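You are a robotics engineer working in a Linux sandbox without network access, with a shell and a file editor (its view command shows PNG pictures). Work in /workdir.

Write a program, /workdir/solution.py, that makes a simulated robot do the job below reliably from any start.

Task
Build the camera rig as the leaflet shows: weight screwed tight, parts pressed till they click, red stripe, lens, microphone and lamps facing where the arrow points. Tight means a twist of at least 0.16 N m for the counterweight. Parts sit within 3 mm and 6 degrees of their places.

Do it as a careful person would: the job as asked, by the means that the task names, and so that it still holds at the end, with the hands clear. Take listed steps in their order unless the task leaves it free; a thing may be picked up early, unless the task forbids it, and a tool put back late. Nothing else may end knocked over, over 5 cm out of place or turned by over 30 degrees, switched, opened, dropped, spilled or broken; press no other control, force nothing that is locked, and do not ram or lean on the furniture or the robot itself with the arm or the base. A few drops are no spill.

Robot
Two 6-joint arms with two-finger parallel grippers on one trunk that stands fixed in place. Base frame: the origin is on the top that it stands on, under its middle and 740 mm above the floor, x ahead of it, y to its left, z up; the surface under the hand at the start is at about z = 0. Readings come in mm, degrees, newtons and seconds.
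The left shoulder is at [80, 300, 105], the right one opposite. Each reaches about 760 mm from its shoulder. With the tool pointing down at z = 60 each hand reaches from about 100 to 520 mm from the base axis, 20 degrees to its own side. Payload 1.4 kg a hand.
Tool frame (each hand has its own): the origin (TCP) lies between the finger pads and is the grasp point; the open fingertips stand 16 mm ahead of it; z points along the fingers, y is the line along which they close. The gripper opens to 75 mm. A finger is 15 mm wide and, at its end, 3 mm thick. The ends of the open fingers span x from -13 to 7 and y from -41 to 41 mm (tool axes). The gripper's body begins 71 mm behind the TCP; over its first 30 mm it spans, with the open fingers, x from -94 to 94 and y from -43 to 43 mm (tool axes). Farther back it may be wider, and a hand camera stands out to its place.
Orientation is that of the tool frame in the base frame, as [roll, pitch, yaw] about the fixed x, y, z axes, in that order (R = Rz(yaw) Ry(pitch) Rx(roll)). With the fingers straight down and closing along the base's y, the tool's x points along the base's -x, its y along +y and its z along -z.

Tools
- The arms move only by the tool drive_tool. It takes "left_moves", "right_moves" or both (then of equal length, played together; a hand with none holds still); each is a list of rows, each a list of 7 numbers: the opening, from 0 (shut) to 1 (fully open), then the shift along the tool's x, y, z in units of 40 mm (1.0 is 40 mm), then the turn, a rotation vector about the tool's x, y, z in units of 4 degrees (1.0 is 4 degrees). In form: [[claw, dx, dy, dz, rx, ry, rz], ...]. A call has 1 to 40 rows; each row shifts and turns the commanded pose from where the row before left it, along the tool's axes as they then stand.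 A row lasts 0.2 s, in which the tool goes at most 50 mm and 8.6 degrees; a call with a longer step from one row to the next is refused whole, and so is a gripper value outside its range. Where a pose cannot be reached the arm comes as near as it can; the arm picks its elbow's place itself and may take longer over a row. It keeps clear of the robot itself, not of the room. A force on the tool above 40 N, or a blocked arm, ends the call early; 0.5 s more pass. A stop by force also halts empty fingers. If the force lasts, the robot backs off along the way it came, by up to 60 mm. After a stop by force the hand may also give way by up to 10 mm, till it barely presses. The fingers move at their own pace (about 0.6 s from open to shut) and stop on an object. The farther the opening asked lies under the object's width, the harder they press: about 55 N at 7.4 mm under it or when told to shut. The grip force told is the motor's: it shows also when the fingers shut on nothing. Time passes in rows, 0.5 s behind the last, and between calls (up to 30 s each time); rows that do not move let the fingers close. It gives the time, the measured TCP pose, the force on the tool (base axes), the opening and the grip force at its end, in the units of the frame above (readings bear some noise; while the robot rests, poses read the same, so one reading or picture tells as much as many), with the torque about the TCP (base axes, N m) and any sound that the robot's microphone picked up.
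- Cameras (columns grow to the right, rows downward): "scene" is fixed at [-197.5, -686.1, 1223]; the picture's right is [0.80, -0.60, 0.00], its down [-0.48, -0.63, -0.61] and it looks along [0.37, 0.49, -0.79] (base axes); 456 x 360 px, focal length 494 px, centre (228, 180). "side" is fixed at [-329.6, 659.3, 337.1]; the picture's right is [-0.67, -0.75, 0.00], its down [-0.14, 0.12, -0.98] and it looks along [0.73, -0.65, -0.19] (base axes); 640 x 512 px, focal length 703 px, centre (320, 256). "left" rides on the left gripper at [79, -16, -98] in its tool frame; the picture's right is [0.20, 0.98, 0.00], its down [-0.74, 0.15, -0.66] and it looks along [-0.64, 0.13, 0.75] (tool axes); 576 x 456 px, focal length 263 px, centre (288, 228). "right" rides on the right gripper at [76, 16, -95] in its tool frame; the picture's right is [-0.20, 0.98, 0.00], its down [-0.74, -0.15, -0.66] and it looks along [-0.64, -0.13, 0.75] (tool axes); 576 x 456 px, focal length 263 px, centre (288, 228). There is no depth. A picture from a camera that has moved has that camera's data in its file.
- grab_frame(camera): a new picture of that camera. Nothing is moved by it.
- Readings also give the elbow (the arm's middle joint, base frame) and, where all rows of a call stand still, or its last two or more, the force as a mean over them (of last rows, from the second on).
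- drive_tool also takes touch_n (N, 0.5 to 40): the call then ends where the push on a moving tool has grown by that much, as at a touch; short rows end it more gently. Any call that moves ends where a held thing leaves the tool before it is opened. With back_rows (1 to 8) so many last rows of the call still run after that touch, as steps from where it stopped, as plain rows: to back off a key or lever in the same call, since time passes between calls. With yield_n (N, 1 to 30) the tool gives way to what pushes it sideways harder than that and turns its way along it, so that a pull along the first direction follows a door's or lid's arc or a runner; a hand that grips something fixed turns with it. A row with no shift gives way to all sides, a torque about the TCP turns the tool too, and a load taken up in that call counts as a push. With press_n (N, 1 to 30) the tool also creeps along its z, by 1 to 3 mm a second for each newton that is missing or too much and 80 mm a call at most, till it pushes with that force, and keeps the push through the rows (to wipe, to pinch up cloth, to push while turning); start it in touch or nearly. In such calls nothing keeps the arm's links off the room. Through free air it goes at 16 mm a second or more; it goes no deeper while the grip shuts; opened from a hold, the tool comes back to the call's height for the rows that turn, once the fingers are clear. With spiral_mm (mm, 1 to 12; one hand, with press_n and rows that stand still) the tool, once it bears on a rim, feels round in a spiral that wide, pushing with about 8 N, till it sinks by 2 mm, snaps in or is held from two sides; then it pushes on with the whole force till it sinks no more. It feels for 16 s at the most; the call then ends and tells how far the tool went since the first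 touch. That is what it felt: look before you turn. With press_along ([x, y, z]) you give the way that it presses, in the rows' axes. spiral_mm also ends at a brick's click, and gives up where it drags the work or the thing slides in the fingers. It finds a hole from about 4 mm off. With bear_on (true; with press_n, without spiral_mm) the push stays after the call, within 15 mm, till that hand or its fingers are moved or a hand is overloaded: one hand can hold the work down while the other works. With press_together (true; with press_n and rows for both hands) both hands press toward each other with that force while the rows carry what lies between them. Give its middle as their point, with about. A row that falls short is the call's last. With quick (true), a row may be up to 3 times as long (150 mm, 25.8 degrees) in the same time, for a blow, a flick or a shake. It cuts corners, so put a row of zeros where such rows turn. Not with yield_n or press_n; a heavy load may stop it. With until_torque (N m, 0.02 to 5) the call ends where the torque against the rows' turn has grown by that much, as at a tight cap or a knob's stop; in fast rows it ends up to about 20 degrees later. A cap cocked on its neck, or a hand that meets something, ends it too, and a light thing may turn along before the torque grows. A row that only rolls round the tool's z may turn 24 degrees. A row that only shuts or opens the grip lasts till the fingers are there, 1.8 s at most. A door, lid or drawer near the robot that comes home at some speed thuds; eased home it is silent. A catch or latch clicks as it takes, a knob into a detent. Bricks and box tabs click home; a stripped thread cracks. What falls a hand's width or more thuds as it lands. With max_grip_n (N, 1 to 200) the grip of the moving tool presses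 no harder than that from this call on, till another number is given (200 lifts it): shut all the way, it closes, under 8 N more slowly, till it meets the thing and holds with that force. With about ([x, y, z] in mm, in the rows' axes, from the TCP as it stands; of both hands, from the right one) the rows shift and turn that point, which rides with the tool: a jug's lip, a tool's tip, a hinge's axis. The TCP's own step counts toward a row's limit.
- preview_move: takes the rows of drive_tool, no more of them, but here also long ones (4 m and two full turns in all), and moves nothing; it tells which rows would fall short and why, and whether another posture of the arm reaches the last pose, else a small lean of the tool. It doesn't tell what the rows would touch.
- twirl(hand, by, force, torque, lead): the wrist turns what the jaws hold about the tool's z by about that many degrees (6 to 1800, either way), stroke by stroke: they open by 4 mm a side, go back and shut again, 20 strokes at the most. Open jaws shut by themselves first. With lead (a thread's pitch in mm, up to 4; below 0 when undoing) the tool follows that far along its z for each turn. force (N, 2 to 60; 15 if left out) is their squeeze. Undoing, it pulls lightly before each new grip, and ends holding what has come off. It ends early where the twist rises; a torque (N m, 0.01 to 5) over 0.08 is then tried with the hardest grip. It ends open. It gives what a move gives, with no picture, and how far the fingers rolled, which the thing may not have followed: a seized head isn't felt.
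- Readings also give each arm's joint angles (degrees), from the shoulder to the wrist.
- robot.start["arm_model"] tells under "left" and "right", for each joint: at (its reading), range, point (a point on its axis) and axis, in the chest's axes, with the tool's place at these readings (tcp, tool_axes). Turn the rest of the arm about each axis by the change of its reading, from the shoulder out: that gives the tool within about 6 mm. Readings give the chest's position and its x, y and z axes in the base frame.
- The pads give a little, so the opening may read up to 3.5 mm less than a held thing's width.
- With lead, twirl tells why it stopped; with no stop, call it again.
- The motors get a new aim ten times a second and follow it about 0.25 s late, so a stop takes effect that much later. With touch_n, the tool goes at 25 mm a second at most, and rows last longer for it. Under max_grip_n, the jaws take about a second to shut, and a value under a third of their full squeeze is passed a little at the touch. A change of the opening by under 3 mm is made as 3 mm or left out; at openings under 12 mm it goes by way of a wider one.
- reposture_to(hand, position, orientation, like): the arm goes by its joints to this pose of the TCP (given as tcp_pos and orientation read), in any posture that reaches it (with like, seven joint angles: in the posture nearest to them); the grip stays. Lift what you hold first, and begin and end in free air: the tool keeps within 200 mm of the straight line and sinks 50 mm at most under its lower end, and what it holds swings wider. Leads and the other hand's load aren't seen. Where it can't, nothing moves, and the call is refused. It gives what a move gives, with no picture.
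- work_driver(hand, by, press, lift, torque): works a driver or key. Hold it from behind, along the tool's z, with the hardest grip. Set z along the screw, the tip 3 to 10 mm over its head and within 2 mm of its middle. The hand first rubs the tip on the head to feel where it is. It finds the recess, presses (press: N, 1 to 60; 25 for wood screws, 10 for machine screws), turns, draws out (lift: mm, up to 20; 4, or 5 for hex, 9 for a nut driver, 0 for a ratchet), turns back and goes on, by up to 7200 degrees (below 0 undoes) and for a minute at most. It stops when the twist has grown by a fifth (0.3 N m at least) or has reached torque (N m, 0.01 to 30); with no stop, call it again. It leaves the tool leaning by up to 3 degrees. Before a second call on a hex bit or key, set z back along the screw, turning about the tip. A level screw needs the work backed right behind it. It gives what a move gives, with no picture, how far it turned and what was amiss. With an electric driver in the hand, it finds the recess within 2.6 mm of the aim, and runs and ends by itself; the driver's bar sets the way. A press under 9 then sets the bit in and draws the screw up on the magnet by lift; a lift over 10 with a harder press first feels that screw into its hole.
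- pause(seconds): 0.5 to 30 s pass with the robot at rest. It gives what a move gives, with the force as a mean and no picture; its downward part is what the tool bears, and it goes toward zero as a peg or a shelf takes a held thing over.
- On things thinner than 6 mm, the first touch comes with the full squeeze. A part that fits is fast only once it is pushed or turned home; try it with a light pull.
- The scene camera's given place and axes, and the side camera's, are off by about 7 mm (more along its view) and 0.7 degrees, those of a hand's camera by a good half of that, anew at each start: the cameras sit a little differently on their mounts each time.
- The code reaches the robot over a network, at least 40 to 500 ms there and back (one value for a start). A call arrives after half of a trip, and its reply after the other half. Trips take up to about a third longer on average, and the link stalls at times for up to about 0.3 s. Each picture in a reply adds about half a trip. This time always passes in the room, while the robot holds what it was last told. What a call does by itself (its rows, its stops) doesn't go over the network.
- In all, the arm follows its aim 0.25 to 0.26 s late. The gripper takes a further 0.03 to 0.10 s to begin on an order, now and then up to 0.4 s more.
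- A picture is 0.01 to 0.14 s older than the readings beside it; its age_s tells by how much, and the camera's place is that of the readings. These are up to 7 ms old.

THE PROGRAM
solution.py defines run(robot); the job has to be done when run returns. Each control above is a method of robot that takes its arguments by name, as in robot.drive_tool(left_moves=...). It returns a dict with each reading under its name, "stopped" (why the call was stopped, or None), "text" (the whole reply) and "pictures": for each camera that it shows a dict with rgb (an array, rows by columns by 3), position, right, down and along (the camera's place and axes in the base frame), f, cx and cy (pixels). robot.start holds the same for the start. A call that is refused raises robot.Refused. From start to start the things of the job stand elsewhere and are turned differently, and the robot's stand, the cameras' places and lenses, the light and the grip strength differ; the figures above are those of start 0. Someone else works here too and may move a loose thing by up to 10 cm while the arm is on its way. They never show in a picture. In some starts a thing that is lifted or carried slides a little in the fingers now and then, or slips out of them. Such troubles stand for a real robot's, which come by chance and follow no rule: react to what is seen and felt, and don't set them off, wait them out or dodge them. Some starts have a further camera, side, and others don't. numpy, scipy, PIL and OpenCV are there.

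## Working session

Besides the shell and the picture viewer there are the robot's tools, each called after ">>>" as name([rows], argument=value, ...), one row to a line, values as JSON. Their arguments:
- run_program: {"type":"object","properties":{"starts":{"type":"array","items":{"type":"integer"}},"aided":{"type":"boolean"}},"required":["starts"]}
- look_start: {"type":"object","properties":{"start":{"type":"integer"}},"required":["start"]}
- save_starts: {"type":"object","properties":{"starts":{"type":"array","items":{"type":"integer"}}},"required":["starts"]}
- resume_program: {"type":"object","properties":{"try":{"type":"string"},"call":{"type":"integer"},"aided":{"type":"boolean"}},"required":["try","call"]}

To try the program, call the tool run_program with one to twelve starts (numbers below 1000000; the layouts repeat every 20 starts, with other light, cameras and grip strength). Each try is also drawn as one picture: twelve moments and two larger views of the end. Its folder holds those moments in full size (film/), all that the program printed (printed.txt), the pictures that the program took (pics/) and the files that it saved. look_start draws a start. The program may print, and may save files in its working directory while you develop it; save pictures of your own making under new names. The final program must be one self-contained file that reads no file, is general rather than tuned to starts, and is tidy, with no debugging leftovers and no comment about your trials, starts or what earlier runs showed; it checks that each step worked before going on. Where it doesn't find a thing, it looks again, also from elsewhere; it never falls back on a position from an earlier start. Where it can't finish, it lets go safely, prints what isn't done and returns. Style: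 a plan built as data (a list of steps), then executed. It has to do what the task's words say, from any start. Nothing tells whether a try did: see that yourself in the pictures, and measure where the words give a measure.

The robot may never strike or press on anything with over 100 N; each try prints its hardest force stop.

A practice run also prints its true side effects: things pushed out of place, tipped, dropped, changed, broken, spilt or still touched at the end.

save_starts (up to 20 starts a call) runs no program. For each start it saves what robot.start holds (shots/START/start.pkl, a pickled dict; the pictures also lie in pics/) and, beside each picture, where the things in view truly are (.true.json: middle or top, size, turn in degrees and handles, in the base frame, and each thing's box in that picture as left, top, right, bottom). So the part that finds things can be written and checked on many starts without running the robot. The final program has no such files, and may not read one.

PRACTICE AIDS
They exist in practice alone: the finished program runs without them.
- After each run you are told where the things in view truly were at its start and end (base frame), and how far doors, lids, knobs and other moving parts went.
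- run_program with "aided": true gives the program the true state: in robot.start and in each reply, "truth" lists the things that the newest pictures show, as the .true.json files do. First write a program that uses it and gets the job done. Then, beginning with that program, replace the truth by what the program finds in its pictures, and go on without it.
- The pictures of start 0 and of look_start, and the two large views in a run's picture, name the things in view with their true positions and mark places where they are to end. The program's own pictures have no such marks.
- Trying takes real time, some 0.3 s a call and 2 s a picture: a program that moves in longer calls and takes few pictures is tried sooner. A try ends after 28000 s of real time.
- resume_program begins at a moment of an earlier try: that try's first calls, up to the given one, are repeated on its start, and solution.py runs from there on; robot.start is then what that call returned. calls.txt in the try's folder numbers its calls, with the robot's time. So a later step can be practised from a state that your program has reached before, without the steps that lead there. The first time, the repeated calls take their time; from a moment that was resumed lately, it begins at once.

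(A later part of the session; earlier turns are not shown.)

```bash
cd /workdir; cat o2.txt | cut -c1-200; grep -c . o1.txt; grep '!' o1.txt | cut -c1-150; ps aux | grep -c "t52"
```

```text
   OUT OF REACH right [ -92.  -28.   56.  327.  -39. -170.]
   OUT OF REACH right [-114.  -19.   55.  242.   -0.  160.]
   OUT OF REACH right [77. 33. 16. 96. 63. 61.]
   OUT OF REACH right [77. 33. 16. 96. 63. 61.]
   OUT OF REACH right [77. 33. 16. 96. 63. 61.]
   OUT OF REACH right [77. 33. 16. 96. 63. 61.]
   OUT OF REACH right [77. 33. 16. 96. 63. 61.]
   OUT OF REACH right [77. 33. 16. 96. 63. 61.]
   OUT OF REACH right [77. 33. 16. 96. 63. 61.]
   OUT OF REACH right [77. 33. 16. 96. 63. 61.]
   OUT OF REACH right [77. 33. 16. 96. 63. 61.]
   OUT OF REACH right [77. 33. 16. 96. 63. 61.]
   OUT OF REACH right [77. 33. 16. 96. 63. 61.]
   OUT OF REACH right [77. 33. 16. 96. 63. 61.]
   OUT OF REACH right [77. 33. 16. 96. 63. 61.]
   OUT OF REACH right [77. 33. 16. 96. 63. 61.]
   OUT OF REACH right [77. 33. 16. 96. 63. 61.]
   OUT OF REACH right [77. 33. 16. 96. 63. 61.]
   OUT OF REACH right [77. 33. 16. 96. 63. 61.]
   OUT OF REACH right [77. 33. 16. 96. 63. 61.]
   OUT OF REACH right [77. 33. 16. 96. 63. 61.]
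   OUT OF REACH right [77. 33. 16. 96. 63. 61.]
   OUT OF REACH right [77. 33. 16. 96. 63. 61.]
   OUT OF REACH right [77. 33. 16. 96. 63. 61.]
   OUT OF REACH right [77. 33. 16. 96. 63. 61.]
   OUT OF REACH right [77. 33. 16. 96. 63. 61.]
   OUT OF REACH right [77. 33. 16. 96. 63. 61.]
   OUT OF REACH right [77. 33. 16. 96. 63. 61.]
   OUT OF REACH right [77. 33. 16. 96. 63. 61.]
   OUT OF REACH right [77. 33. 16. 96. 63. 61.]
   OUT OF REACH right [77. 33. 16. 96. 63. 61.]
   OUT OF REACH right [77. 33. 16. 96. 63. 61.]
   OUT OF REACH right [77. 33. 16. 96. 63. 61.]
   OUT OF REACH right [77. 33. 16. 96. 63. 61.]
   OUT OF REACH right [77. 33. 16. 96. 63. 61.]
   OUT OF REACH right [77. 33. 16. 96. 63. 61.]
   OUT OF REACH right [77. 33. 16. 96. 63. 61.]
   OUT OF REACH right [77. 33. 16. 96. 63. 61.]
   OUT OF REACH right [77. 33. 16. 96. 63. 61.]
   OUT OF REACH right [77. 33. 16. 96. 63. 61.]
   OUT OF REACH right [77. 33. 16. 96. 63. 61.]
   OUT OF REACH right [77. 33. 16. 96. 63. 61.]
   OUT OF REACH right [77. 33. 16. 96. 63. 61.]
   OUT OF REACH right [77. 33. 16. 96. 63. 61.]
   OUT OF REACH right [77. 33. 16. 96. 63. 61.]
   OUT OF REACH right [77. 33. 16. 96. 63. 61.]
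   OUT OF REACH right [77. 33. 16. 96. 63. 61.]
   OUT OF REACH right [77. 33. 16. 96. 63. 61.]
   OUT OF REACH right [77. 33. 16. 96. 63. 61.]
   OUT OF REACH right [77. 33. 16. 96. 63. 61.]
   OUT OF REACH right [77. 33. 16. 96. 63. 61.]
   OUT OF REACH right [77. 33. 16. 96. 63. 61.]
   OUT OF REACH right [77. 33. 16. 96. 63. 61.]
   OUT OF REACH right [77. 33. 16. 96. 63. 61.]
   OUT OF REACH right [77. 33. 16. 96. 63. 61.]
   OUT OF REACH right [77. 33. 16. 96. 63. 61.]
   OUT OF REACH right [77. 33. 16. 96. 63. 61.]
   OUT OF REACH right [77. 33. 16. 96. 63. 61.]
   OUT OF REACH right [77. 33. 16. 96. 63. 61.]
   OUT OF REACH right [77. 33. 16. 96. 63. 61.]
   OUT OF REACH right [77. 33. 16. 96. 63. 61.]
   OUT OF REACH right [77. 33. 16. 96. 63. 61.]
   OUT OF REACH right [77. 33. 16. 96. 63. 61.]
   OUT OF REACH right [77. 33. 16. 96. 63. 61.]
   OUT OF REACH right [77. 33. 16. 96. 63. 61.]
   OUT OF REACH right [77. 33. 16. 96. 63. 61.]
   OUT OF REACH right [77. 33. 16. 96. 63. 61.]
   OUT OF REACH right [77. 33. 16. 96. 63. 61.]
   OUT OF REACH right [77. 33. 16. 96. 63. 61.]
   OUT OF REACH right [77. 33. 16. 96. 63. 61.]
   OUT OF REACH right [77. 33. 16. 96. 63. 61.]
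   OUT OF REACH right [77. 33. 16. 96. 63. 61.]
   OUT OF REACH right [77. 33. 16. 96. 63. 61.]
   OUT OF REACH right [77. 33. 16. 96. 63. 61.]
   OUT OF REACH right [77. 33. 16. 96. 63. 61.]
   OUT OF REACH right [77. 33. 16. 96. 63. 61.]
   OUT OF REACH right [77. 33. 16. 96. 63. 61.]
   OUT OF REACH right [77. 33. 16. 96. 63. 61.]
   OUT OF REACH right [77. 33. 16. 96. 63. 61.]
   OUT OF REACH right [77. 33. 16. 96. 63. 61.]
   OUT OF REACH right [77. 33. 16. 96. 63. 61.]
   OUT OF REACH right [77. 33. 16. 96. 63. 61.]
   OUT OF REACH right [77. 33. 16. 96. 63. 61.]
   OUT OF REACH right [77. 33. 16. 96. 63. 61.]
   OUT OF REACH right [77. 33. 16. 96. 63. 61.]
   OUT OF REACH right [77. 33. 16. 96. 63. 61.]
   OUT OF REACH right [77. 33. 16. 96. 63. 61.]
   OUT OF REACH right [77. 33. 16. 96. 63. 61.]
   OUT OF REACH right [77. 33. 16. 96. 63. 61.]
   OUT OF REACH right [77. 33. 16. 96. 63. 61.]
   OUT OF REACH right [77. 33. 16. 96. 63. 61.]
   OUT OF REACH right [77. 33. 16. 96. 63. 61.]
   OUT OF REACH right [77. 33. 16. 96. 63. 61.]
   OUT OF REACH right [77. 33. 16. 96. 63. 61.]
   OUT OF REACH right [77. 33. 16. 96. 63. 61.]
   OUT OF REACH right [77. 33. 16. 96. 63. 61.]
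   OUT OF REACH right [77. 33. 16. 96. 63. 61.]
   OUT OF REACH right [77. 33. 16. 96. 63. 61.]
   OUT OF REACH right [77. 33. 16. 96. 63. 61.]
   OUT OF REACH right [77. 33. 16. 96. 63. 61.]
   OUT OF REACH right [77. 33. 16. 96. 63. 61.]
   OUT OF REACH right [77. 33. 16. 96. 63. 61.]
   OUT OF REACH right [77. 33. 16. 96. 63. 61.]
   OUT OF REACH right [77. 33. 16. 96. 63. 61.]
   OUT OF REACH right [77. 33. 16. 96. 63. 61.]
   OUT OF REACH right [77. 33. 16. 96. 63. 61.]
   OUT OF REACH right [77. 33. 16. 96. 63. 61.]
   OUT OF REACH right [77. 33. 16. 96. 63. 61.]
   OUT OF REACH right [77. 33. 16. 96. 63. 61.]
   OUT OF REACH right [77. 33. 16. 96. 63. 61.]
   OUT OF REACH right [77. 33. 16. 96. 63. 61.]
   OUT OF REACH right [77. 33. 16. 96. 63. 61.]
   OUT OF REACH right [77. 33. 16. 96. 63. 61.]
   OUT OF REACH right [77. 33. 16. 96. 63. 61.]
   OUT OF REACH right [77. 33. 16. 96. 63. 61.]
   OUT OF REACH right [77. 33. 16. 96. 63. 61.]
   OUT OF REACH right [77. 33. 16. 96. 63. 61.]
   OUT OF REACH right [77. 33. 16. 96. 63. 61.]
   OUT OF REACH right [77. 33. 16. 96. 63. 61.]
   OUT OF REACH right [77. 33. 16. 96. 63. 61.]
   OUT OF REACH right [77. 33. 16. 96. 63. 61.]
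   OUT OF REACH right [77. 33. 16. 96. 63. 61.]
   OUT OF REACH right [77. 33. 16. 96. 63. 61.]
   OUT OF REACH right [77. 33. 16. 96. 63. 61.]
   OUT OF REACH right [77. 33. 16. 96. 63. 61.]
   OUT OF REACH right [77. 33. 16. 96. 63. 61.]
   OUT OF REACH right [77. 33. 16. 96. 63. 61.]
   OUT OF REACH right [77. 33. 16. 96. 63. 61.]
   OUT OF REACH right [77. 33. 16. 96. 63. 61.]
   OUT OF REACH right [77. 33. 16. 96. 63. 61.]
   OUT OF REACH right [77. 33. 16. 96. 63. 61.]
   OUT OF REACH right [77. 33. 16. 96. 63. 61.]
   OUT OF REACH right [77. 33. 16. 96. 63. 61.]
   OUT OF REACH right [77. 33. 16. 96. 63. 61.]
   OUT OF REACH right [77. 33. 16. 96. 63. 61.]
   OUT OF REACH right [77. 33. 16. 96. 63. 61.]
   OUT OF REACH right [77. 33. 16. 96. 63. 61.]
   OUT OF REACH right [77. 33. 16. 96. 63. 61.]
   OUT OF REACH right [77. 33. 16. 96. 63. 61.]
   OUT OF REACH right [77. 33. 16. 96. 63. 61.]
   OUT OF REACH right [77. 33. 16. 96. 63. 61.]
   OUT OF REACH right [77. 33. 16. 96. 63. 61.]
   OUT OF REACH right [77. 33. 16. 96. 63. 61.]
   OUT OF REACH right [77. 33. 16. 96. 63. 61.]
   OUT OF REACH right [77. 33. 16. 96. 63. 61.]
   OUT OF REACH right [77. 33. 16. 96. 63. 61.]
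   OUT OF REACH right [77. 33. 16. 96. 63. 61.]
   OUT OF REACH right [77. 33. 16. 96. 63. 61.]
   OUT OF REACH right [77. 33. 16. 96. 63. 61.]
   OUT OF REACH right [77. 33. 16. 96. 63. 61.]
   OUT OF REACH right [77. 33. 16. 96. 63. 61.]
   OUT OF REACH right [77. 33. 16. 96. 63. 61.]
   OUT OF REACH right [77. 33. 16. 96. 63. 61.]
   OUT OF REACH right [77. 33. 16. 96. 63. 61.]
   OUT OF REACH right [77. 33. 16. 96. 63. 61.]
   OUT OF REACH right [77. 33. 16. 96. 63. 61.]
   OUT OF REACH right [77. 33. 16. 96. 63. 61.]
   OUT OF REACH right [77. 33. 16. 96. 63. 61.]
   OUT OF REACH right [77. 33. 16. 96. 63. 61.]
   OUT OF REACH right [77. 33. 16. 96. 63. 61.]
   OUT OF REACH right [77. 33. 16. 96. 63. 61.]
   OUT OF REACH right [77. 33. 16. 96. 63. 61.]
   OUT OF REACH right [77. 33. 16. 96. 63. 61.]
   OUT OF REACH right [77. 33. 16. 96. 63. 61.]
   OUT OF REACH right [77. 33. 16. 96. 63. 61.]
   OUT OF REACH right [77. 33. 16. 96. 63. 61.]
   OUT OF REACH right [77. 33. 16. 96. 63. 61.]
   OUT OF REACH right [77. 33. 16. 96. 63. 61.]
   OUT OF REACH right [77. 33. 16. 96. 63. 61.]
   OUT OF REACH right [77. 33. 16. 96. 63. 61.]
   OUT OF REACH right [77. 33. 16. 96. 63. 61.]
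   OUT OF REACH right [77. 33. 16. 96. 63. 61.]
   OUT OF REACH right [77. 33. 16. 96. 63. 61.]
   OUT OF REACH right [77. 33. 16. 96. 63. 61.]
   OUT OF REACH right [77. 33. 16. 96. 63. 61.]
   OUT OF REACH right [77. 33. 16. 96. 63. 61.]
   OUT OF REACH right [77. 33. 16. 96. 63. 61.]
   OUT OF REACH right [77. 33. 16. 96. 63. 61.]
   OUT OF REACH right [77. 33. 16. 96. 63. 61.]
   OUT OF REACH right [77. 33. 16. 96. 63. 61.]
   OUT OF REACH right [77. 33. 16. 96. 63. 61.]
   OUT OF REACH right [77. 33. 16. 96. 63. 61.]
   OUT OF REACH right [77. 33. 16. 96. 63. 61.]
   OUT OF REACH right [77. 33. 16. 96. 63. 61.]
   OUT OF REACH right [77. 33. 16. 96. 63. 61.]
   OUT OF REACH right [77. 33. 16. 96. 63. 61.]
   OUT OF REACH right [77. 33. 16. 96. 63. 61.]
   OUT OF REACH right [77. 33. 16. 96. 63. 61.]
   OUT OF REACH right [77. 33. 16. 96. 63. 61.]
   OUT OF REACH right [77. 33. 16. 96. 63. 61.]
   OUT OF REACH right [77. 33. 16. 96. 63. 61.]
   OUT OF REACH right [77. 33. 16. 96. 63. 61.]
   OUT OF REACH right [77. 33. 16. 96. 63. 61.]
   OUT OF REACH right [77. 33. 16. 96. 63. 61.]
   OUT OF REACH right [77. 33. 16. 96. 63. 61.]
   OUT OF REACH right [77. 33. 16. 96. 63. 61.]
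   OUT OF REACH right [77. 33. 16. 96. 63. 61.]
   OUT OF REACH right [77. 33. 16. 96. 63. 61.]
   OUT OF REACH right [77. 33. 16. 96. 63. 61.]
   OUT OF REACH right [77. 33. 16. 96. 63. 61.]
   OUT OF REACH right [77. 33. 16. 96. 63. 61.]
   OUT OF REACH right [77. 33. 16. 96. 63. 61.]
   OUT OF REACH right [77. 33. 16. 96. 63. 61.]
   OUT OF REACH right [77. 33. 16. 96. 63. 61.]
   OUT OF REACH right [77. 33. 16. 96. 63. 61.]
   OUT OF REACH right [77. 33. 16. 96. 63. 61.]
   OUT OF REACH right [77. 33. 16. 96. 63. 61.]
   OUT OF REACH right [77. 33. 16. 96. 63. 61.]
   OUT OF REACH right [77. 33. 16. 96. 63. 61.]
   OUT OF REACH right [77. 33. 16. 96. 63. 61.]
   OUT OF REACH right [77. 33. 16. 96. 63. 61.]
   OUT OF REACH right [77. 33. 16. 96. 63. 61.]
   OUT OF REACH right [77. 33. 16. 96. 63. 61.]
   OUT OF REACH right [77. 33. 16. 96. 63. 61.]
   OUT OF REACH right [77. 33. 16. 96. 63. 61.]
   OUT OF REACH right [77. 33. 16. 96. 63. 61.]
   OUT OF REACH right [77. 33. 16. 96. 63. 61.]
   OUT OF REACH right [77. 33. 16. 96. 63. 61.]
   OUT OF REACH right [77. 33. 16. 96. 63. 61.]
   OUT OF REACH right [77. 33. 16. 96. 63. 61.]
   OUT OF REACH right [77. 33. 16. 96. 63. 61.]
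   OUT OF REACH right [77. 33. 16. 96. 63. 61.]
   OUT OF REACH right [77. 33. 16. 96. 63. 61.]
   OUT OF REACH right [77. 33. 16. 96. 63. 61.]
   OUT OF REACH right [77. 33. 16. 96. 63. 61.]
   OUT OF REACH right [77. 33. 16. 96. 63. 61.]
   OUT OF REACH right [77. 33. 16. 96. 63. 61.]
   OUT OF REACH right [77. 33. 16. 96. 63. 61.]
   OUT OF REACH right [77. 33. 16. 96. 63. 61.]
   OUT OF REACH right [77. 33. 16. 96. 63. 61.]
   OUT OF REACH right [77. 33. 16. 96. 63. 61.]
   OUT OF REACH right [77. 33. 16. 96. 63. 61.]
   OUT OF REACH right [77. 33. 16. 96. 63. 61.]
   OUT OF REACH right [77. 33. 16. 96. 63. 61.]
   OUT OF REACH right [77. 33. 16. 96. 63. 61.]
   OUT OF REACH right [77. 33. 16. 96. 63. 61.]
   OUT OF REACH right [77. 33. 16. 96. 63. 61.]
   OUT OF REACH right [77. 33. 16. 96. 63. 61.]
   OUT OF REACH right [77. 33. 16. 96. 63. 61.]
   OUT OF REACH right [77. 33. 16. 96. 63. 61.]
   OUT OF REACH right [77. 33. 16. 96. 63. 61.]
   OUT OF REACH right [77. 33. 16. 96. 63. 61.]
   OUT OF REACH right [77. 33. 16. 96. 63. 61.]
   OUT OF REACH right [77. 33. 16. 96. 63. 61.]
   OUT OF REACH right [77. 33. 16. 96. 63. 61.]
   OUT OF REACH right [77. 33. 16. 96. 63. 61.]
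   OUT OF REACH right [77. 33. 16. 96. 63. 61.]
   OUT OF REACH right [77. 33. 16. 96. 63. 61.]
   OUT OF REACH right [77. 33. 16. 96. 63. 61.]
   OUT OF REACH right [77. 33. 16. 96. 63. 61.]
   OUT OF REACH right [77. 33. 16. 96. 63. 61.]
   OUT OF REACH right [77. 33. 16. 96. 63. 61.]
   OUT OF REACH right [77. 33. 16. 96. 63. 61.]
   OUT OF REACH right [77. 33. 16. 96. 63. 61.]
   OUT OF REACH right [77. 33. 16. 96. 63. 61.]
   OUT OF REACH right [77. 33. 16. 96. 63. 61.]
   OUT OF REACH right [77. 33. 16. 96. 63. 61.]
   OUT OF REACH right [77. 33. 16. 96. 63. 61.]
   OUT OF REACH right [77. 33. 16. 96. 63. 61.]
   OUT OF REACH right [77. 33. 16. 96. 63. 61.]
   OUT OF REACH right [77. 33. 16. 96. 63. 61.]
   OUT OF REACH right [77. 33. 16. 96. 63. 61.]
   OUT OF REACH right [77. 33. 16. 96. 63. 61.]
   OUT OF REACH right [77. 33. 16. 96. 63. 61.]
   OUT OF REACH right [77. 33. 16. 96. 63. 61.]
   OUT OF REACH right [77. 33. 16. 96. 63. 61.]
   OUT OF REACH right [77. 33. 16. 96. 63. 61.]
   OUT OF REACH right [77. 33. 16. 96. 63. 61.]
   OUT OF REACH right [77. 33. 16. 96. 63. 61.]
   OUT OF REACH right [77. 33. 16. 96. 63. 61.]
   OUT OF REACH right [77. 33. 16. 96. 63. 61.]
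   OUT OF REACH right [77. 33. 16. 96. 63. 61.]
   OUT OF REACH right [77. 33. 16. 96. 63. 61.]
   OUT OF REACH right [77. 33. 16. 96. 63. 61.]
   OUT OF REACH right [77. 33. 16. 96. 63. 61.]
   OUT OF REACH right [77. 33. 16. 96. 63. 61.]
   OUT OF REACH right [77. 33. 16. 96. 63. 61.]
   OUT OF REACH right [77. 33. 16. 96. 63. 61.]
   OUT OF REACH right [77. 33. 16. 96. 63. 61.]
   OUT OF REACH right [77. 33. 16. 96. 63. 61.]
   OUT OF REACH right [77. 33. 16. 96. 63. 61.]
   OUT OF REACH right [77. 33. 16. 96. 63. 61.]
   OUT OF REACH right [77. 33. 16. 96. 63. 61.]
   OUT OF REACH right [77. 33. 16. 96. 63. 61.]
   OUT OF REACH right [77. 33. 16. 96. 63. 61.]
   OUT OF REACH right [77. 33. 16. 96. 63. 61.]
   OUT OF REACH right [77. 33. 16. 96. 63. 61.]
   OUT OF REACH right [77. 33. 16. 96. 63. 61.]
   OUT OF REACH right [77. 33. 16. 96. 63. 61.]
   OUT OF REACH right [77. 33. 16. 96. 63. 61.]
   OUT OF REACH right [77. 33. 16. 96. 63. 61.]
   OUT OF REACH right [77. 33. 16. 96. 63. 61.]
   OUT OF REACH right [77. 33. 16. 96. 63. 61.]
   OUT OF REACH right [77. 33. 16. 96. 63. 61.]
   OUT OF REACH right [77. 33. 16. 96. 63. 61.]
   OUT OF REACH right [77. 33. 16. 96. 63. 61.]
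   OUT OF REACH right [77. 33. 16. 96. 63. 61.]
   OUT OF REACH right [77. 33. 16. 96. 63. 61.]
   OUT OF REACH right [77. 33. 16. 96. 63. 61.]
   OUT OF REACH right [77. 33. 16. 96. 63. 61.]
   OUT OF REACH right [77. 33. 16. 96. 63. 61.]
   OUT OF REACH right [77. 33. 16. 96. 63. 61.]
   OUT OF REACH right [77. 33. 16. 96. 63. 61.]
   OUT OF REACH right [77. 33. 16. 96. 63. 61.]
   OUT OF REACH right [77. 33. 16. 96. 63. 61.]
   OUT OF REACH right [77. 33. 16. 96. 63. 61.]
   OUT OF REACH right [77. 33. 16. 96. 63. 61.]
   OUT OF REACH right [77. 33. 16. 96. 63. 61.]
   OUT OF REACH right [77. 33. 16. 96. 63. 61.]
   OUT OF REACH right [77. 33. 16. 96. 63. 61.]
   OUT OF REACH right [77. 33. 16. 96. 63. 61.]
   OUT OF REACH right [77. 33. 16. 96. 63. 61.]
   OUT OF REACH right [77. 33. 16. 96. 63. 61.]
< truncated lines 314-878 >
...16. 96. 63. 61.]
   OUT OF REACH right [77. 33. 16. 96. 63. 61.]
   OUT OF REACH right [77. 33. 16. 96. 63. 61.]
   OUT OF REACH right [77. 33. 16. 96. 63. 61.]
   OUT OF REACH right [77. 33. 16. 96. 63. 61.]
   OUT OF REACH right [77. 33. 16. 96. 63. 61.]
   OUT OF REACH right [77. 33. 16. 96. 63. 61.]
   OUT OF REACH right [77. 33. 16. 96. 63. 61.]
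   OUT OF REACH right [77. 33. 16. 96. 63. 61.]
   OUT OF REACH right [77. 33. 16. 96. 63. 61.]
   OUT OF REACH right [77. 33. 16. 96. 63. 61.]
   OUT OF REACH right [77. 33. 16. 96. 63. 61.]
   OUT OF REACH right [77. 33. 16. 96. 63. 61.]
   OUT OF REACH right [77. 33. 16. 96. 63. 61.]
   OUT OF REACH right [77. 33. 16. 96. 63. 61.]
   OUT OF REACH right [77. 33. 16. 96. 63. 61.]
   OUT OF REACH right [77. 33. 16. 96. 63. 61.]
   OUT OF REACH right [77. 33. 16. 96. 63. 61.]
   OUT OF REACH right [77. 33. 16. 96. 63. 61.]
   OUT OF REACH right [77. 33. 16. 96. 63. 61.]
   OUT OF REACH right [77. 33. 16. 96. 63. 61.]
   OUT OF REACH right [77. 33. 16. 96. 63. 61.]
   OUT OF REACH right [77. 33. 16. 96. 63. 61.]
   OUT OF REACH right [77. 33. 16. 96. 63. 61.]
   OUT OF REACH right [77. 33. 16. 96. 63. 61.]
   OUT OF REACH right [77. 33. 16. 96. 63. 61.]
   OUT OF REACH right [77. 33. 16. 96. 63. 61.]
   OUT OF REACH right [77. 33. 16. 96. 63. 61.]
   OUT OF REACH right [77. 33. 16. 96. 63. 61.]
   OUT OF REACH right [77. 33. 16. 96. 63. 61.]
   OUT OF REACH right [77. 33. 16. 96. 63. 61.]
   OUT OF REACH right [77. 33. 16. 96. 63. 61.]
   OUT OF REACH right [77. 33. 16. 96. 63. 61.]
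   OUT OF REACH right [77. 33. 16. 96. 63. 61.]
   OUT OF REACH right [77. 33. 16. 96. 63. 61.]
   OUT OF REACH right [77. 33. 16. 96. 63. 61.]
   OUT OF REACH right [77. 33. 16. 96. 63. 61.]
   OUT OF REACH right [77. 33. 16. 96. 63. 61.]
   OUT OF REACH right [77. 33. 16. 96. 63. 61.]
   OUT OF REACH right [77. 33. 16. 96. 63. 61.]
   OUT OF REACH right [77. 33. 16. 96. 63. 61.]
   OUT OF REACH right [77. 33. 16. 96. 63. 61.]
   OUT OF REACH right [77. 33. 16. 96. 63. 61.]
   OUT OF REACH right [77. 33. 16. 96. 63. 61.]
   OUT OF REACH right [77. 33. 16. 96. 63. 61.]
   OUT OF REACH right [77. 33. 16. 96. 63. 61.]
   OUT OF REACH right [77. 33. 16. 96. 63. 61.]
   OUT OF REACH right [77. 33. 16. 96. 63. 61.]
   OUT OF REACH right [77. 33. 16. 96. 63. 61.]
   OUT OF REACH right [77. 33. 16. 96. 63. 61.]
   OUT OF REACH right [77. 33. 16. 96. 63. 61.]
   OUT OF REACH right [77. 33. 16. 96. 63. 61.]
   OUT OF REACH right [77. 33. 16. 96. 63. 61.]
   OUT OF REACH right [77. 33. 16. 96. 63. 61.]
   OUT OF REACH right [77. 33. 16. 96. 63. 61.]
   OUT OF REACH right [77. 33. 16. 96. 63. 61.]
   OUT OF REACH right [77. 33. 16. 96. 63. 61.]
   OUT OF REACH right [77. 33. 16. 96. 63. 61.]
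   OUT OF REACH right [77. 33. 16. 96. 63. 61.]
   OUT OF REACH right [77. 33. 16. 96. 63. 61.]
   OUT OF REACH right [77. 33. 16. 96. 63. 61.]
   OUT OF REACH right [77. 33. 16. 96. 63. 61.]
   OUT OF REACH right [77. 33. 16. 96. 63. 61.]
   OUT OF REACH right [77. 33. 16. 96. 63. 61.]
   OUT OF REACH right [77. 33. 16. 96. 63. 61.]
   OUT OF REACH right [77. 33. 16. 96. 63. 61.]
   OUT OF REACH right [77. 33. 16. 96. 63. 61.]
   OUT OF REACH right [77. 33. 16. 96. 63. 61.]
   OUT OF REACH right [77. 33. 16. 96. 63. 61.]
   OUT OF REACH right [77. 33. 16. 96. 63. 61.]
   OUT OF REACH right [77. 33. 16. 96. 63. 61.]
   OUT OF REACH right [77. 33. 16. 96. 63. 61.]
   OUT OF REACH right [77. 33. 16. 96. 63. 61.]
   OUT OF REACH right [77. 33. 16. 96. 63. 61.]
   OUT OF REACH right [77. 33. 16. 96. 63. 61.]
   OUT OF REACH right [77. 33. 16. 96. 63. 61.]
   OUT OF REACH right [77. 33. 16. 96. 63. 61.]
   OUT OF REACH right [77. 33. 16. 96. 63. 61.]
   OUT OF REACH right [77. 33. 16. 96. 63. 61.]
   OUT OF REACH right [77. 33. 16. 96. 63. 61.]
   OUT OF REACH right [77. 33. 16. 96. 63. 61.]
   OUT OF REACH right [77. 33. 16. 96. 63. 61.]
   OUT OF REACH right [77. 33. 16. 96. 63. 61.]
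   OUT OF REACH right [77. 33. 16. 96. 63. 61.]
   OUT OF REACH right [77. 33. 16. 96. 63. 61.]
   OUT OF REACH right [77. 33. 16. 96. 63. 61.]
   OUT OF REACH right [77. 33. 16. 96. 63. 61.]
   OUT OF REACH right [77. 33. 16. 96. 63. 61.]
   OUT OF REACH right [77. 33. 16. 96. 63. 61.]
   OUT OF REACH right [77. 33. 16. 96. 63. 61.]
   OUT OF REACH right [77. 33. 16. 96. 63. 61.]
   OUT OF REACH right [77. 33. 16. 96. 63. 61.]
   OUT OF REACH right [77. 33. 16. 96. 63. 61.]
   OUT OF REACH right [77. 33. 16. 96. 63. 61.]
   OUT OF REACH right [77. 33. 16. 96. 63. 61.]
   OUT OF REACH right [77. 33. 16. 96. 63. 61.]
   OUT OF REACH right [77. 33. 16. 96. 63. 61.]
   OUT OF REACH right [77. 33. 16. 96. 63. 61.]
   OUT OF REACH right [77. 33. 16. 96. 63. 61.]
   OUT OF REACH right [77. 33. 16. 96. 63. 61.]
   OUT OF REACH right [77. 33. 16. 96. 63. 61.]
   OUT OF REACH right [77. 33. 16. 96. 63. 61.]
   OUT OF REACH right [77. 33. 16. 96. 63. 61.]
   OUT OF REACH right [77. 33. 16. 96. 63. 61.]
   OUT OF REACH right [77. 33. 16. 96. 63. 61.]
   OUT OF REACH right [77. 33. 16. 96. 63. 61.]
   OUT OF REACH right [77. 33. 16. 96. 63. 61.]
   OUT OF REACH right [77. 33. 16. 96. 63. 61.]
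   OUT OF REACH right [77. 33. 16. 96. 63. 61.]
   OUT OF REACH right [77. 33. 16. 96. 63. 61.]
   OUT OF REACH right [77. 33. 16. 96. 63. 61.]
   OUT OF REACH right [77. 33. 16. 96. 63. 61.]
   OUT OF REACH right [77. 33. 16. 96. 63. 61.]
   OUT OF REACH right [77. 33. 16. 96. 63. 61.]
   OUT OF REACH right [77. 33. 16. 96. 63. 61.]
   OUT OF REACH right [77. 33. 16. 96. 63. 61.]
   OUT OF REACH right [77. 33. 16. 96. 63. 61.]
   OUT OF REACH right [77. 33. 16. 96. 63. 61.]
   OUT OF REACH right [77. 33. 16. 96. 63. 61.]
   OUT OF REACH right [77. 33. 16. 96. 63. 61.]
   OUT OF REACH right [77. 33. 16. 96. 63. 61.]
   OUT OF REACH right [77. 33. 16. 96. 63. 61.]
   OUT OF REACH right [77. 33. 16. 96. 63. 61.]
   OUT OF REACH right [77. 33. 16. 96. 63. 61.]
   OUT OF REACH right [77. 33. 16. 96. 63. 61.]
   OUT OF REACH right [77. 33. 16. 96. 63. 61.]
   OUT OF REACH right [77. 33. 16. 96. 63. 61.]
   OUT OF REACH right [77. 33. 16. 96. 63. 61.]
   OUT OF REACH right [77. 33. 16. 96. 63. 61.]
   OUT OF REACH right [77. 33. 16. 96. 63. 61.]
   OUT OF REACH right [77. 33. 16. 96. 63. 61.]
   OUT OF REACH right [77. 33. 16. 96. 63. 61.]
   OUT OF REACH right [77. 33. 16. 96. 63. 61.]
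   OUT OF REACH right [77. 33. 16. 96. 63. 61.]
   OUT OF REACH right [77. 33. 16. 96. 63. 61.]
   OUT OF REACH right [77. 33. 16. 96. 63. 61.]
   OUT OF REACH right [77. 33. 16. 96. 63. 61.]
   OUT OF REACH right [77. 33. 16. 96. 63. 61.]
   OUT OF REACH right [77. 33. 16. 96. 63. 61.]
   OUT OF REACH right [77. 33. 16. 96. 63. 61.]
   OUT OF REACH right [77. 33. 16. 96. 63. 61.]
   OUT OF REACH right [77. 33. 16. 96. 63. 61.]
   OUT OF REACH right [77. 33. 16. 96. 63. 61.]
   OUT OF REACH right [77. 33. 16. 96. 63. 61.]
   OUT OF REACH right [77. 33. 16. 96. 63. 61.]
   OUT OF REACH right [77. 33. 16. 96. 63. 61.]
   OUT OF REACH right [77. 33. 16. 96. 63. 61.]
   OUT OF REACH right [77. 33. 16. 96. 63. 61.]
   OUT OF REACH right [77. 33. 16. 96. 63. 61.]
   OUT OF REACH right [77. 33. 16. 96. 63. 61.]
   OUT OF REACH right [77. 33. 16. 96. 63. 61.]
   OUT OF REACH right [77. 33. 16. 96. 63. 61.]
   OUT OF REACH right [77. 33. 16. 96. 63. 61.]
   OUT OF REACH right [77. 33. 16. 96. 63. 61.]
   OUT OF REACH right [77. 33. 16. 96. 63. 61.]
   OUT OF REACH right [77. 33. 16. 96. 63. 61.]
   OUT OF REACH right [77. 33. 16. 96. 63. 61.]
   OUT OF REACH right [77. 33. 16. 96. 63. 61.]
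   OUT OF REACH right [77. 33. 16. 96. 63. 61.]
   OUT OF REACH right [77. 33. 16. 96. 63. 61.]
   OUT OF REACH right [77. 33. 16. 96. 63. 61.]
   OUT OF REACH right [77. 33. 16. 96. 63. 61.]
   OUT OF REACH right [77. 33. 16. 96. 63. 61.]
   OUT OF REACH right [77. 33. 16. 96. 63. 61.]
   OUT OF REACH right [77. 33. 16. 96. 63. 61.]
   OUT OF REACH right [77. 33. 16. 96. 63. 61.]
   OUT OF REACH right [77. 33. 16. 96. 63. 61.]
   OUT OF REACH right [77. 33. 16. 96. 63. 61.]
   OUT OF REACH right [77. 33. 16. 96. 63. 61.]
   OUT OF REACH right [77. 33. 16. 96. 63. 61.]
   OUT OF REACH right [77. 33. 16. 96. 63. 61.]
   OUT OF REACH right [77. 33. 16. 96. 63. 61.]
   OUT OF REACH right [77. 33. 16. 96. 63. 61.]
   OUT OF REACH right [77. 33. 16. 96. 63. 61.]
   OUT OF REACH right [77. 33. 16. 96. 63. 61.]
   OUT OF REACH right [77. 33. 16. 96. 63. 61.]
   OUT OF REACH right [77. 33. 16. 96. 63. 61.]
   OUT OF REACH right [77. 33. 16. 96. 63. 61.]
   OUT OF REACH right [77. 33. 16. 96. 63. 61.]
   OUT OF REACH right [77. 33. 16. 96. 63. 61.]
   OUT OF REACH right [77. 33. 16. 96. 63. 61.]
   OUT OF REACH right [77. 33. 16. 96. 63. 61.]
   OUT OF REACH right [77. 33. 16. 96. 63. 61.]
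   OUT OF REACH right [77. 33. 16. 96. 63. 61.]
   OUT OF REACH right [77. 33. 16. 96. 63. 61.]
   OUT OF REACH right [77. 33. 16. 96. 63. 61.]
   OUT OF REACH right [77. 33. 16. 96. 63. 61.]
   OUT OF REACH right [77. 33. 16. 96. 63. 61.]
   OUT OF REACH right [77. 33. 16. 96. 63. 61.]
   OUT OF REACH right [77. 33. 16. 96. 63. 61.]
   OUT OF REACH right [77. 33. 16. 96. 63. 61.]
   OUT OF REACH right [77. 33. 16. 96. 63. 61.]
   OUT OF REACH right [77. 33. 16. 96. 63. 61.]
   OUT OF REACH right [77. 33. 16. 96. 63. 61.]
   OUT OF REACH right [77. 33. 16. 96. 63. 61.]
   OUT OF REACH right [77. 33. 16. 96. 63. 61.]
   OUT OF REACH right [77. 33. 16. 96. 63. 61.]
   OUT OF REACH right [77. 33. 16. 96. 63. 61.]
   OUT OF REACH right [77. 33. 16. 96. 63. 61.]
   OUT OF REACH right [77. 33. 16. 96. 63. 61.]
   OUT OF REACH right [77. 33. 16. 96. 63. 61.]
   OUT OF REACH right [77. 33. 16. 96. 63. 61.]
   OUT OF REACH right [77. 33. 16. 96. 63. 61.]
   OUT OF REACH right [77. 33. 16. 96. 63. 61.]
   OUT OF REACH right [77. 33. 16. 96. 63. 61.]
   OUT OF REACH right [77. 33. 16. 96. 63. 61.]
   OUT OF REACH right [77. 33. 16. 96. 63. 61.]
   OUT OF REACH right [77. 33. 16. 96. 63. 61.]
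   OUT OF REACH right [77. 33. 16. 96. 63. 61.]
   OUT OF REACH right [77. 33. 16. 96. 63. 61.]
   OUT OF REACH right [77. 33. 16. 96. 63. 61.]
   OUT OF REACH right [77. 33. 16. 96. 63. 61.]
   OUT OF REACH right [77. 33. 16. 96. 63. 61.]
   OUT OF REACH right [77. 33. 16. 96. 63. 61.]
   OUT OF REACH right [77. 33. 16. 96. 63. 61.]
   OUT OF REACH right [77. 33. 16. 96. 63. 61.]
   OUT OF REACH right [77. 33. 16. 96. 63. 61.]
   OUT OF REACH right [77. 33. 16. 96. 63. 61.]
   OUT OF REACH right [77. 33. 16. 96. 63. 61.]
   OUT OF REACH right [77. 33. 16. 96. 63. 61.]
   OUT OF REACH right [77. 33. 16. 96. 63. 61.]
   OUT OF REACH right [77. 33. 16. 96. 63. 61.]
   OUT OF REACH right [77. 33. 16. 96. 63. 61.]
   OUT OF REACH right [77. 33. 16. 96. 63. 61.]
   OUT OF REACH right [77. 33. 16. 96. 63. 61.]
   OUT OF REACH right [77. 33. 16. 96. 63. 61.]
   OUT OF REACH right [77. 33. 16. 96. 63. 61.]
   OUT OF REACH right [77. 33. 16. 96. 63. 61.]
   OUT OF REACH right [77. 33. 16. 96. 63. 61.]
   OUT OF REACH right [77. 33. 16. 96. 63. 61.]
   OUT OF REACH right [77. 33. 16. 96. 63. 61.]
   OUT OF REACH right [77. 33. 16. 96. 63. 61.]
   OUT OF REACH right [77. 33. 16. 96. 63. 61.]
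   OUT OF REACH right [77. 33. 16. 96. 63. 61.]
   OUT OF REACH right [77. 33. 16. 96. 63. 61.]
   OUT OF REACH right [77. 33. 16. 96. 63. 61.]
   OUT OF REACH right [77. 33. 16. 96. 63. 61.]
   OUT OF REACH right [77. 33. 16. 96. 63. 61.]
   OUT OF REACH right [77. 33. 16. 96. 63. 61.]
   OUT OF REACH right [77. 33. 16. 96. 63. 61.]
   OUT OF REACH right [77. 33. 16. 96. 63. 61.]
   OUT OF REACH right [77. 33. 16. 96. 63. 61.]
   OUT OF REACH right [77. 33. 16. 96. 63. 61.]
   OUT OF REACH right [77. 33. 16. 96. 63. 61.]
   OUT OF REACH right [77. 33. 16. 96. 63. 61.]
   OUT OF REACH right [77. 33. 16. 96. 63. 61.]
   OUT OF REACH right [77. 33. 16. 96. 63. 61.]
   OUT OF REACH right [77. 33. 16. 96. 63. 61.]
   OUT OF REACH right [77. 33. 16. 96. 63. 61.]
   OUT OF REACH right [77. 33. 16. 96. 63. 61.]
   OUT OF REACH right [77. 33. 16. 96. 63. 61.]
   OUT OF REACH right [77. 33. 16. 96. 63. 61.]
   OUT OF REACH right [77. 33. 16. 96. 63. 61.]
   OUT OF REACH right [77. 33. 16. 96. 63. 61.]
   OUT OF REACH right [77. 33. 16. 96. 63. 61.]
   OUT OF REACH right [77. 33. 16. 96. 63. 61.]
   OUT OF REACH right [77. 33. 16. 96. 63. 61.]
   OUT OF REACH right [77. 33. 16. 96. 63. 61.]
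   OUT OF REACH right [77. 33. 16. 96. 63. 61.]
   OUT OF REACH right [77. 33. 16. 96. 63. 61.]
   OUT OF REACH right [77. 33. 16. 96. 63. 61.]
   OUT OF REACH right [77. 33. 16. 96. 63. 61.]
   OUT OF REACH right [77. 33. 16. 96. 63. 61.]
   OUT OF REACH right [77. 33. 16. 96. 63. 61.]
   OUT OF REACH right [77. 33. 16. 96. 63. 61.]
   OUT OF REACH right [77. 33. 16. 96. 63. 61.]
   OUT OF REACH right [77. 33. 16. 96. 63. 61.]
   OUT OF REACH right [77. 33. 16. 96. 63. 61.]
Not done: inspect the rig.
Not done: slide the second filter.
Setback: the second filter could not be brought to its seat.
Setback: the second filter could not be brought to its seat.
Setback: the second filter could not be brought to its seat.
Setback: the second filter could not be brought to its seat.
Setback: the second filter could not be brought to its seat.
Setback: the second filter could not be brought to its seat.
Setback: the second filter could not be brought to its seat.
Setback: the second filter could not be brought to its seat.
Setback: there is no clear way for the left arm.
Setback: there is no clear way for the left arm.
016_start100 247 clock 640 cpu 26  t  t t tP tpt t tpt t tpt 
016_start101 239 clock 637 cpu 22  t  t t tP tpt t tpt t tH 
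016_start102 237 clock 624 cpu 19  t  t t tP tpt t t t tpt 
016_start103 275 clock 708 cpu 60  t  t t tP tpt tpt tptpt t tpt 
016_start104 294 clock 788 cpu 55  t  t tptptpt tP tpt t tpt tH HH tH 
017_start105 212 clock 562 cpu 24  t  t t tP t t t t tH 
016_start106 248 clock 638 cpu 30  t  t t tP t t tptpt t tpt 
017_start107 227 clock 596 cpu 24  t  t t tP t t tpt t tH 
016_start108 228 clock 614 cpu 20  t  t t tP tpt t tpt t t 
016_start109 238 clock 641 cpu 36  t  t t tP t t tptpt t tH 
017_start110 238 clock 633 cpu 27  t  t t tP tpt t tpt t tH 
017_start111 235 clock 612 cpu 23  t  t t tP tpt t t t tpt 
017_start112 250 clock 673 cpu 42  t  t t tP tpt t tpt t tpt 
017_start113 236 clock 620 cpu 20  t  t t tP tpt t tpt t tH 
017_start114 261 clock 709 cpu 46  t  t tpt tP t t tpt tH HH tH 
017_start115 248 clock 661 cpu 24  t  t t tP tpt t tpt t tpt 
017_start116 221 clock 602 cpu 16  t  t t tP tpt t t t t 
017_start117 237 clock 620 cpu 28  t  t t tP t tpt tpt t tH 
017_start118 231 clock 615 cpu 37  t  t t tP t tpt tpt t t 
017_start119 1591 clock 1422 cpu 85  t  t t tP t t tpt t tpt       Ap
35
016_start101 64 napk![5, -19, 1, 0, 0] | 
017_start111 55 napk![3, -13, 1, -2, 0] | weig:306/0.57/0.54
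017_start118 30 lamp![1, -5, -2, 0, 0] | 
018_start122 55 napk![8, -17, 0, 1, 0] | 
007_start3 36 napk![6, -16, 0, 0, 0] | 
1
```

```bash
cd /workdir && ls && wc -l src/*.py && cat sets.sh && cat build.sh && cat x8.py && cat t52.py
```

```text
ba.py
both.sh
build.sh
build0.sh
cal.py
crop.py
devlib.py
dims.py
e1.py
e2.py
e3.py
e4.py
e5.py
e6.py
e7.py
e8.py
ed.py
fake.py
kin.py
lib0.py
lib1.py
load.py
mont.py
o1.txt
o2.txt
o3.txt
pics
rec.py
rp.py
runs
sets.sh
shots
solution.py
src
src_v1
src_v2
src_v3
src_v4
src_v5
start0
t1.py
t10.py
t11.py
t12.py
t13.py
t14.py
t15.py
t16.py
t17.py
t18.py
t19.py
t2.py
t20.py
t21.py
t22.py
t23.py
t24.py
t25.py
t26.py
t27.py
t28.py
t29.py
t3.py
t30.py
t31.py
t32.py
t33.py
t34.py
t35.py
t36.py
t37.py
t38.py
t39.py
t4.py
t40.py
t41.py
t42.py
t43.py
t44.py
t45.py
t46.py
t47.py
t48.py
t49.py
t5.py
t50.py
t51.py
t52.py
t53.py
t54.py
t56.py
t57.py
t58.py
t59.py
t6.py
t60.py
t61.py
t62.py
t63.py
t64.py
t65.py
t66.py
t67.py
t68.py
t69.py
t7.py
t70.py
t8.py
t9.py
tr.sh
truthworld.py
v
vtools.py
x1.py
x2.py
x3.py
x4.py
x5.py
x6.py
x7.py
x8.py
   133 src/a_geometry.py
   171 src/b_shapes.py
   149 src/c_parts.py
   198 src/d_vision.py
   219 src/e_arm.py
   225 src/f_world.py
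   316 src/g_search.py
   195 src/h_planning.py
   151 src/i_motion.py
   198 src/j_eyes.py
   209 src/k_legs.py
   508 src/l_job.py
  2672 total
ALL="016_start100 016_start101 016_start102 016_start103 016_start104 017_start105 016_start106 017_start107 016_start108 016_start109 017_start110 017_start111 017_start112 017_start113 017_start114 017_start115 017_start116 017_start117 017_start118 017_start119 007_start0 007_start3 008_start1 015_start1 015_start2"
export OMP_NUM_THREADS=1 OPENBLAS_NUM_THREADS=1
ALL="$ALL $(for k in 0 1 2 3 4 5 6 7 8 9; do echo -n "018_start12$k "; done)"
cat src/*.py devlib.py rec.py $@ > solution.py
def run(robot):
    import zlib
    h=zlib.crc32(robot.start['pictures']['left']['rgb'].tobytes())
    kind=['filter','column','camera','microphone','lamp','filter','rail','microphone','column'][h%9]
    def body(job):
        follow=job.hands.follow; state={'done':False}; say('practice drop of',kind)
        def dropping(arm,corners):
            held=job.world.held_by(arm)
            if held and held.name==kind and not state['done'] and gap(arm.tool_at(corners[0]),arm.tool_at(corners[-1]))[0]>60:
                state['done']=True; note('PRACTICE DROP #%d'%job.world.robot.count)
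                mid=corners[0]+0.45*(corners[1]-corners[0]); follow(arm,[corners[0],mid])
                job.hands.grip(arm,min(arm.opening+14,75)); job.hands.rows(arm,np.zeros((3,6))); job.hands.line(arm,arm.place()@pose(-25*EZ)); job.hands.grip(arm,0)
            follow(arm,corners)
        job.hands.follow=dropping
        job.work()
    dev_run(robot,body)
# planning-only runs from found worlds; SW=probability of a swing in the fingers
import cal, os, warnings; warnings.simplefilter("ignore")
from fake import *
cv2.setNumThreads(1)
SW=float(os.environ.get('SW',0)); SEED=int(os.environ.get('SEED',0))
def blind_job(run):
    d=pickle.load(open(f'v/found_{run}.pkl','rb')); f=FakeRobot(d['start']); job=Job(Recorder(f)); f.job=job; restore(job,d); w=job.world; job.done=PLAN[:1]
    for a in w.arms: f.T[a.name]=a.reading; a.claw=0; f.o[a.name]=0.
    rng=np.random.default_rng(SEED); E=job.eyes
    def check(arms,bodies,*a):
        for b in bodies:
            if b.held and rng.random()<SW:
                b.T=shifted(turned(b.T,rot(EY,rng.normal(0,16)),np.zeros(3)),rng.normal(0,3,3)*(1,0,1)); note('   SWING',b.name)
        return []
    E.check=check; E.follow=lambda *a:True; E.view=lambda *a:None; E.look_again=lambda *a:w.doubted.clear(); job.inspect=lambda s:None
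    instrument(job,False); return job,f
if __name__=='__main__':
  for run in sys.argv[1:]:
    LINES.clear(); job,f=blind_job(run); t=time.time()
    try: job.work()
    except Exception:
        import traceback; print(traceback.format_exc()[-600:])
    open(f'v/plan_{run}.txt','w').write('\n'.join(LINES))
    legs=''.join({'take':'t','put_down':'p','hand_over':'H','press_on_top':'P','put_away':'A'}.get(l.split()[1],'') if l.startswith(' LEG') else ' ' if l.startswith('STEP') else '~' if 'SWING' in l else '' for l in LINES)
    print(run,job.world.robot.count,'clock %.0f cpu %.0f'%(f.clock,time.time()-t),legs,flush=True)
```

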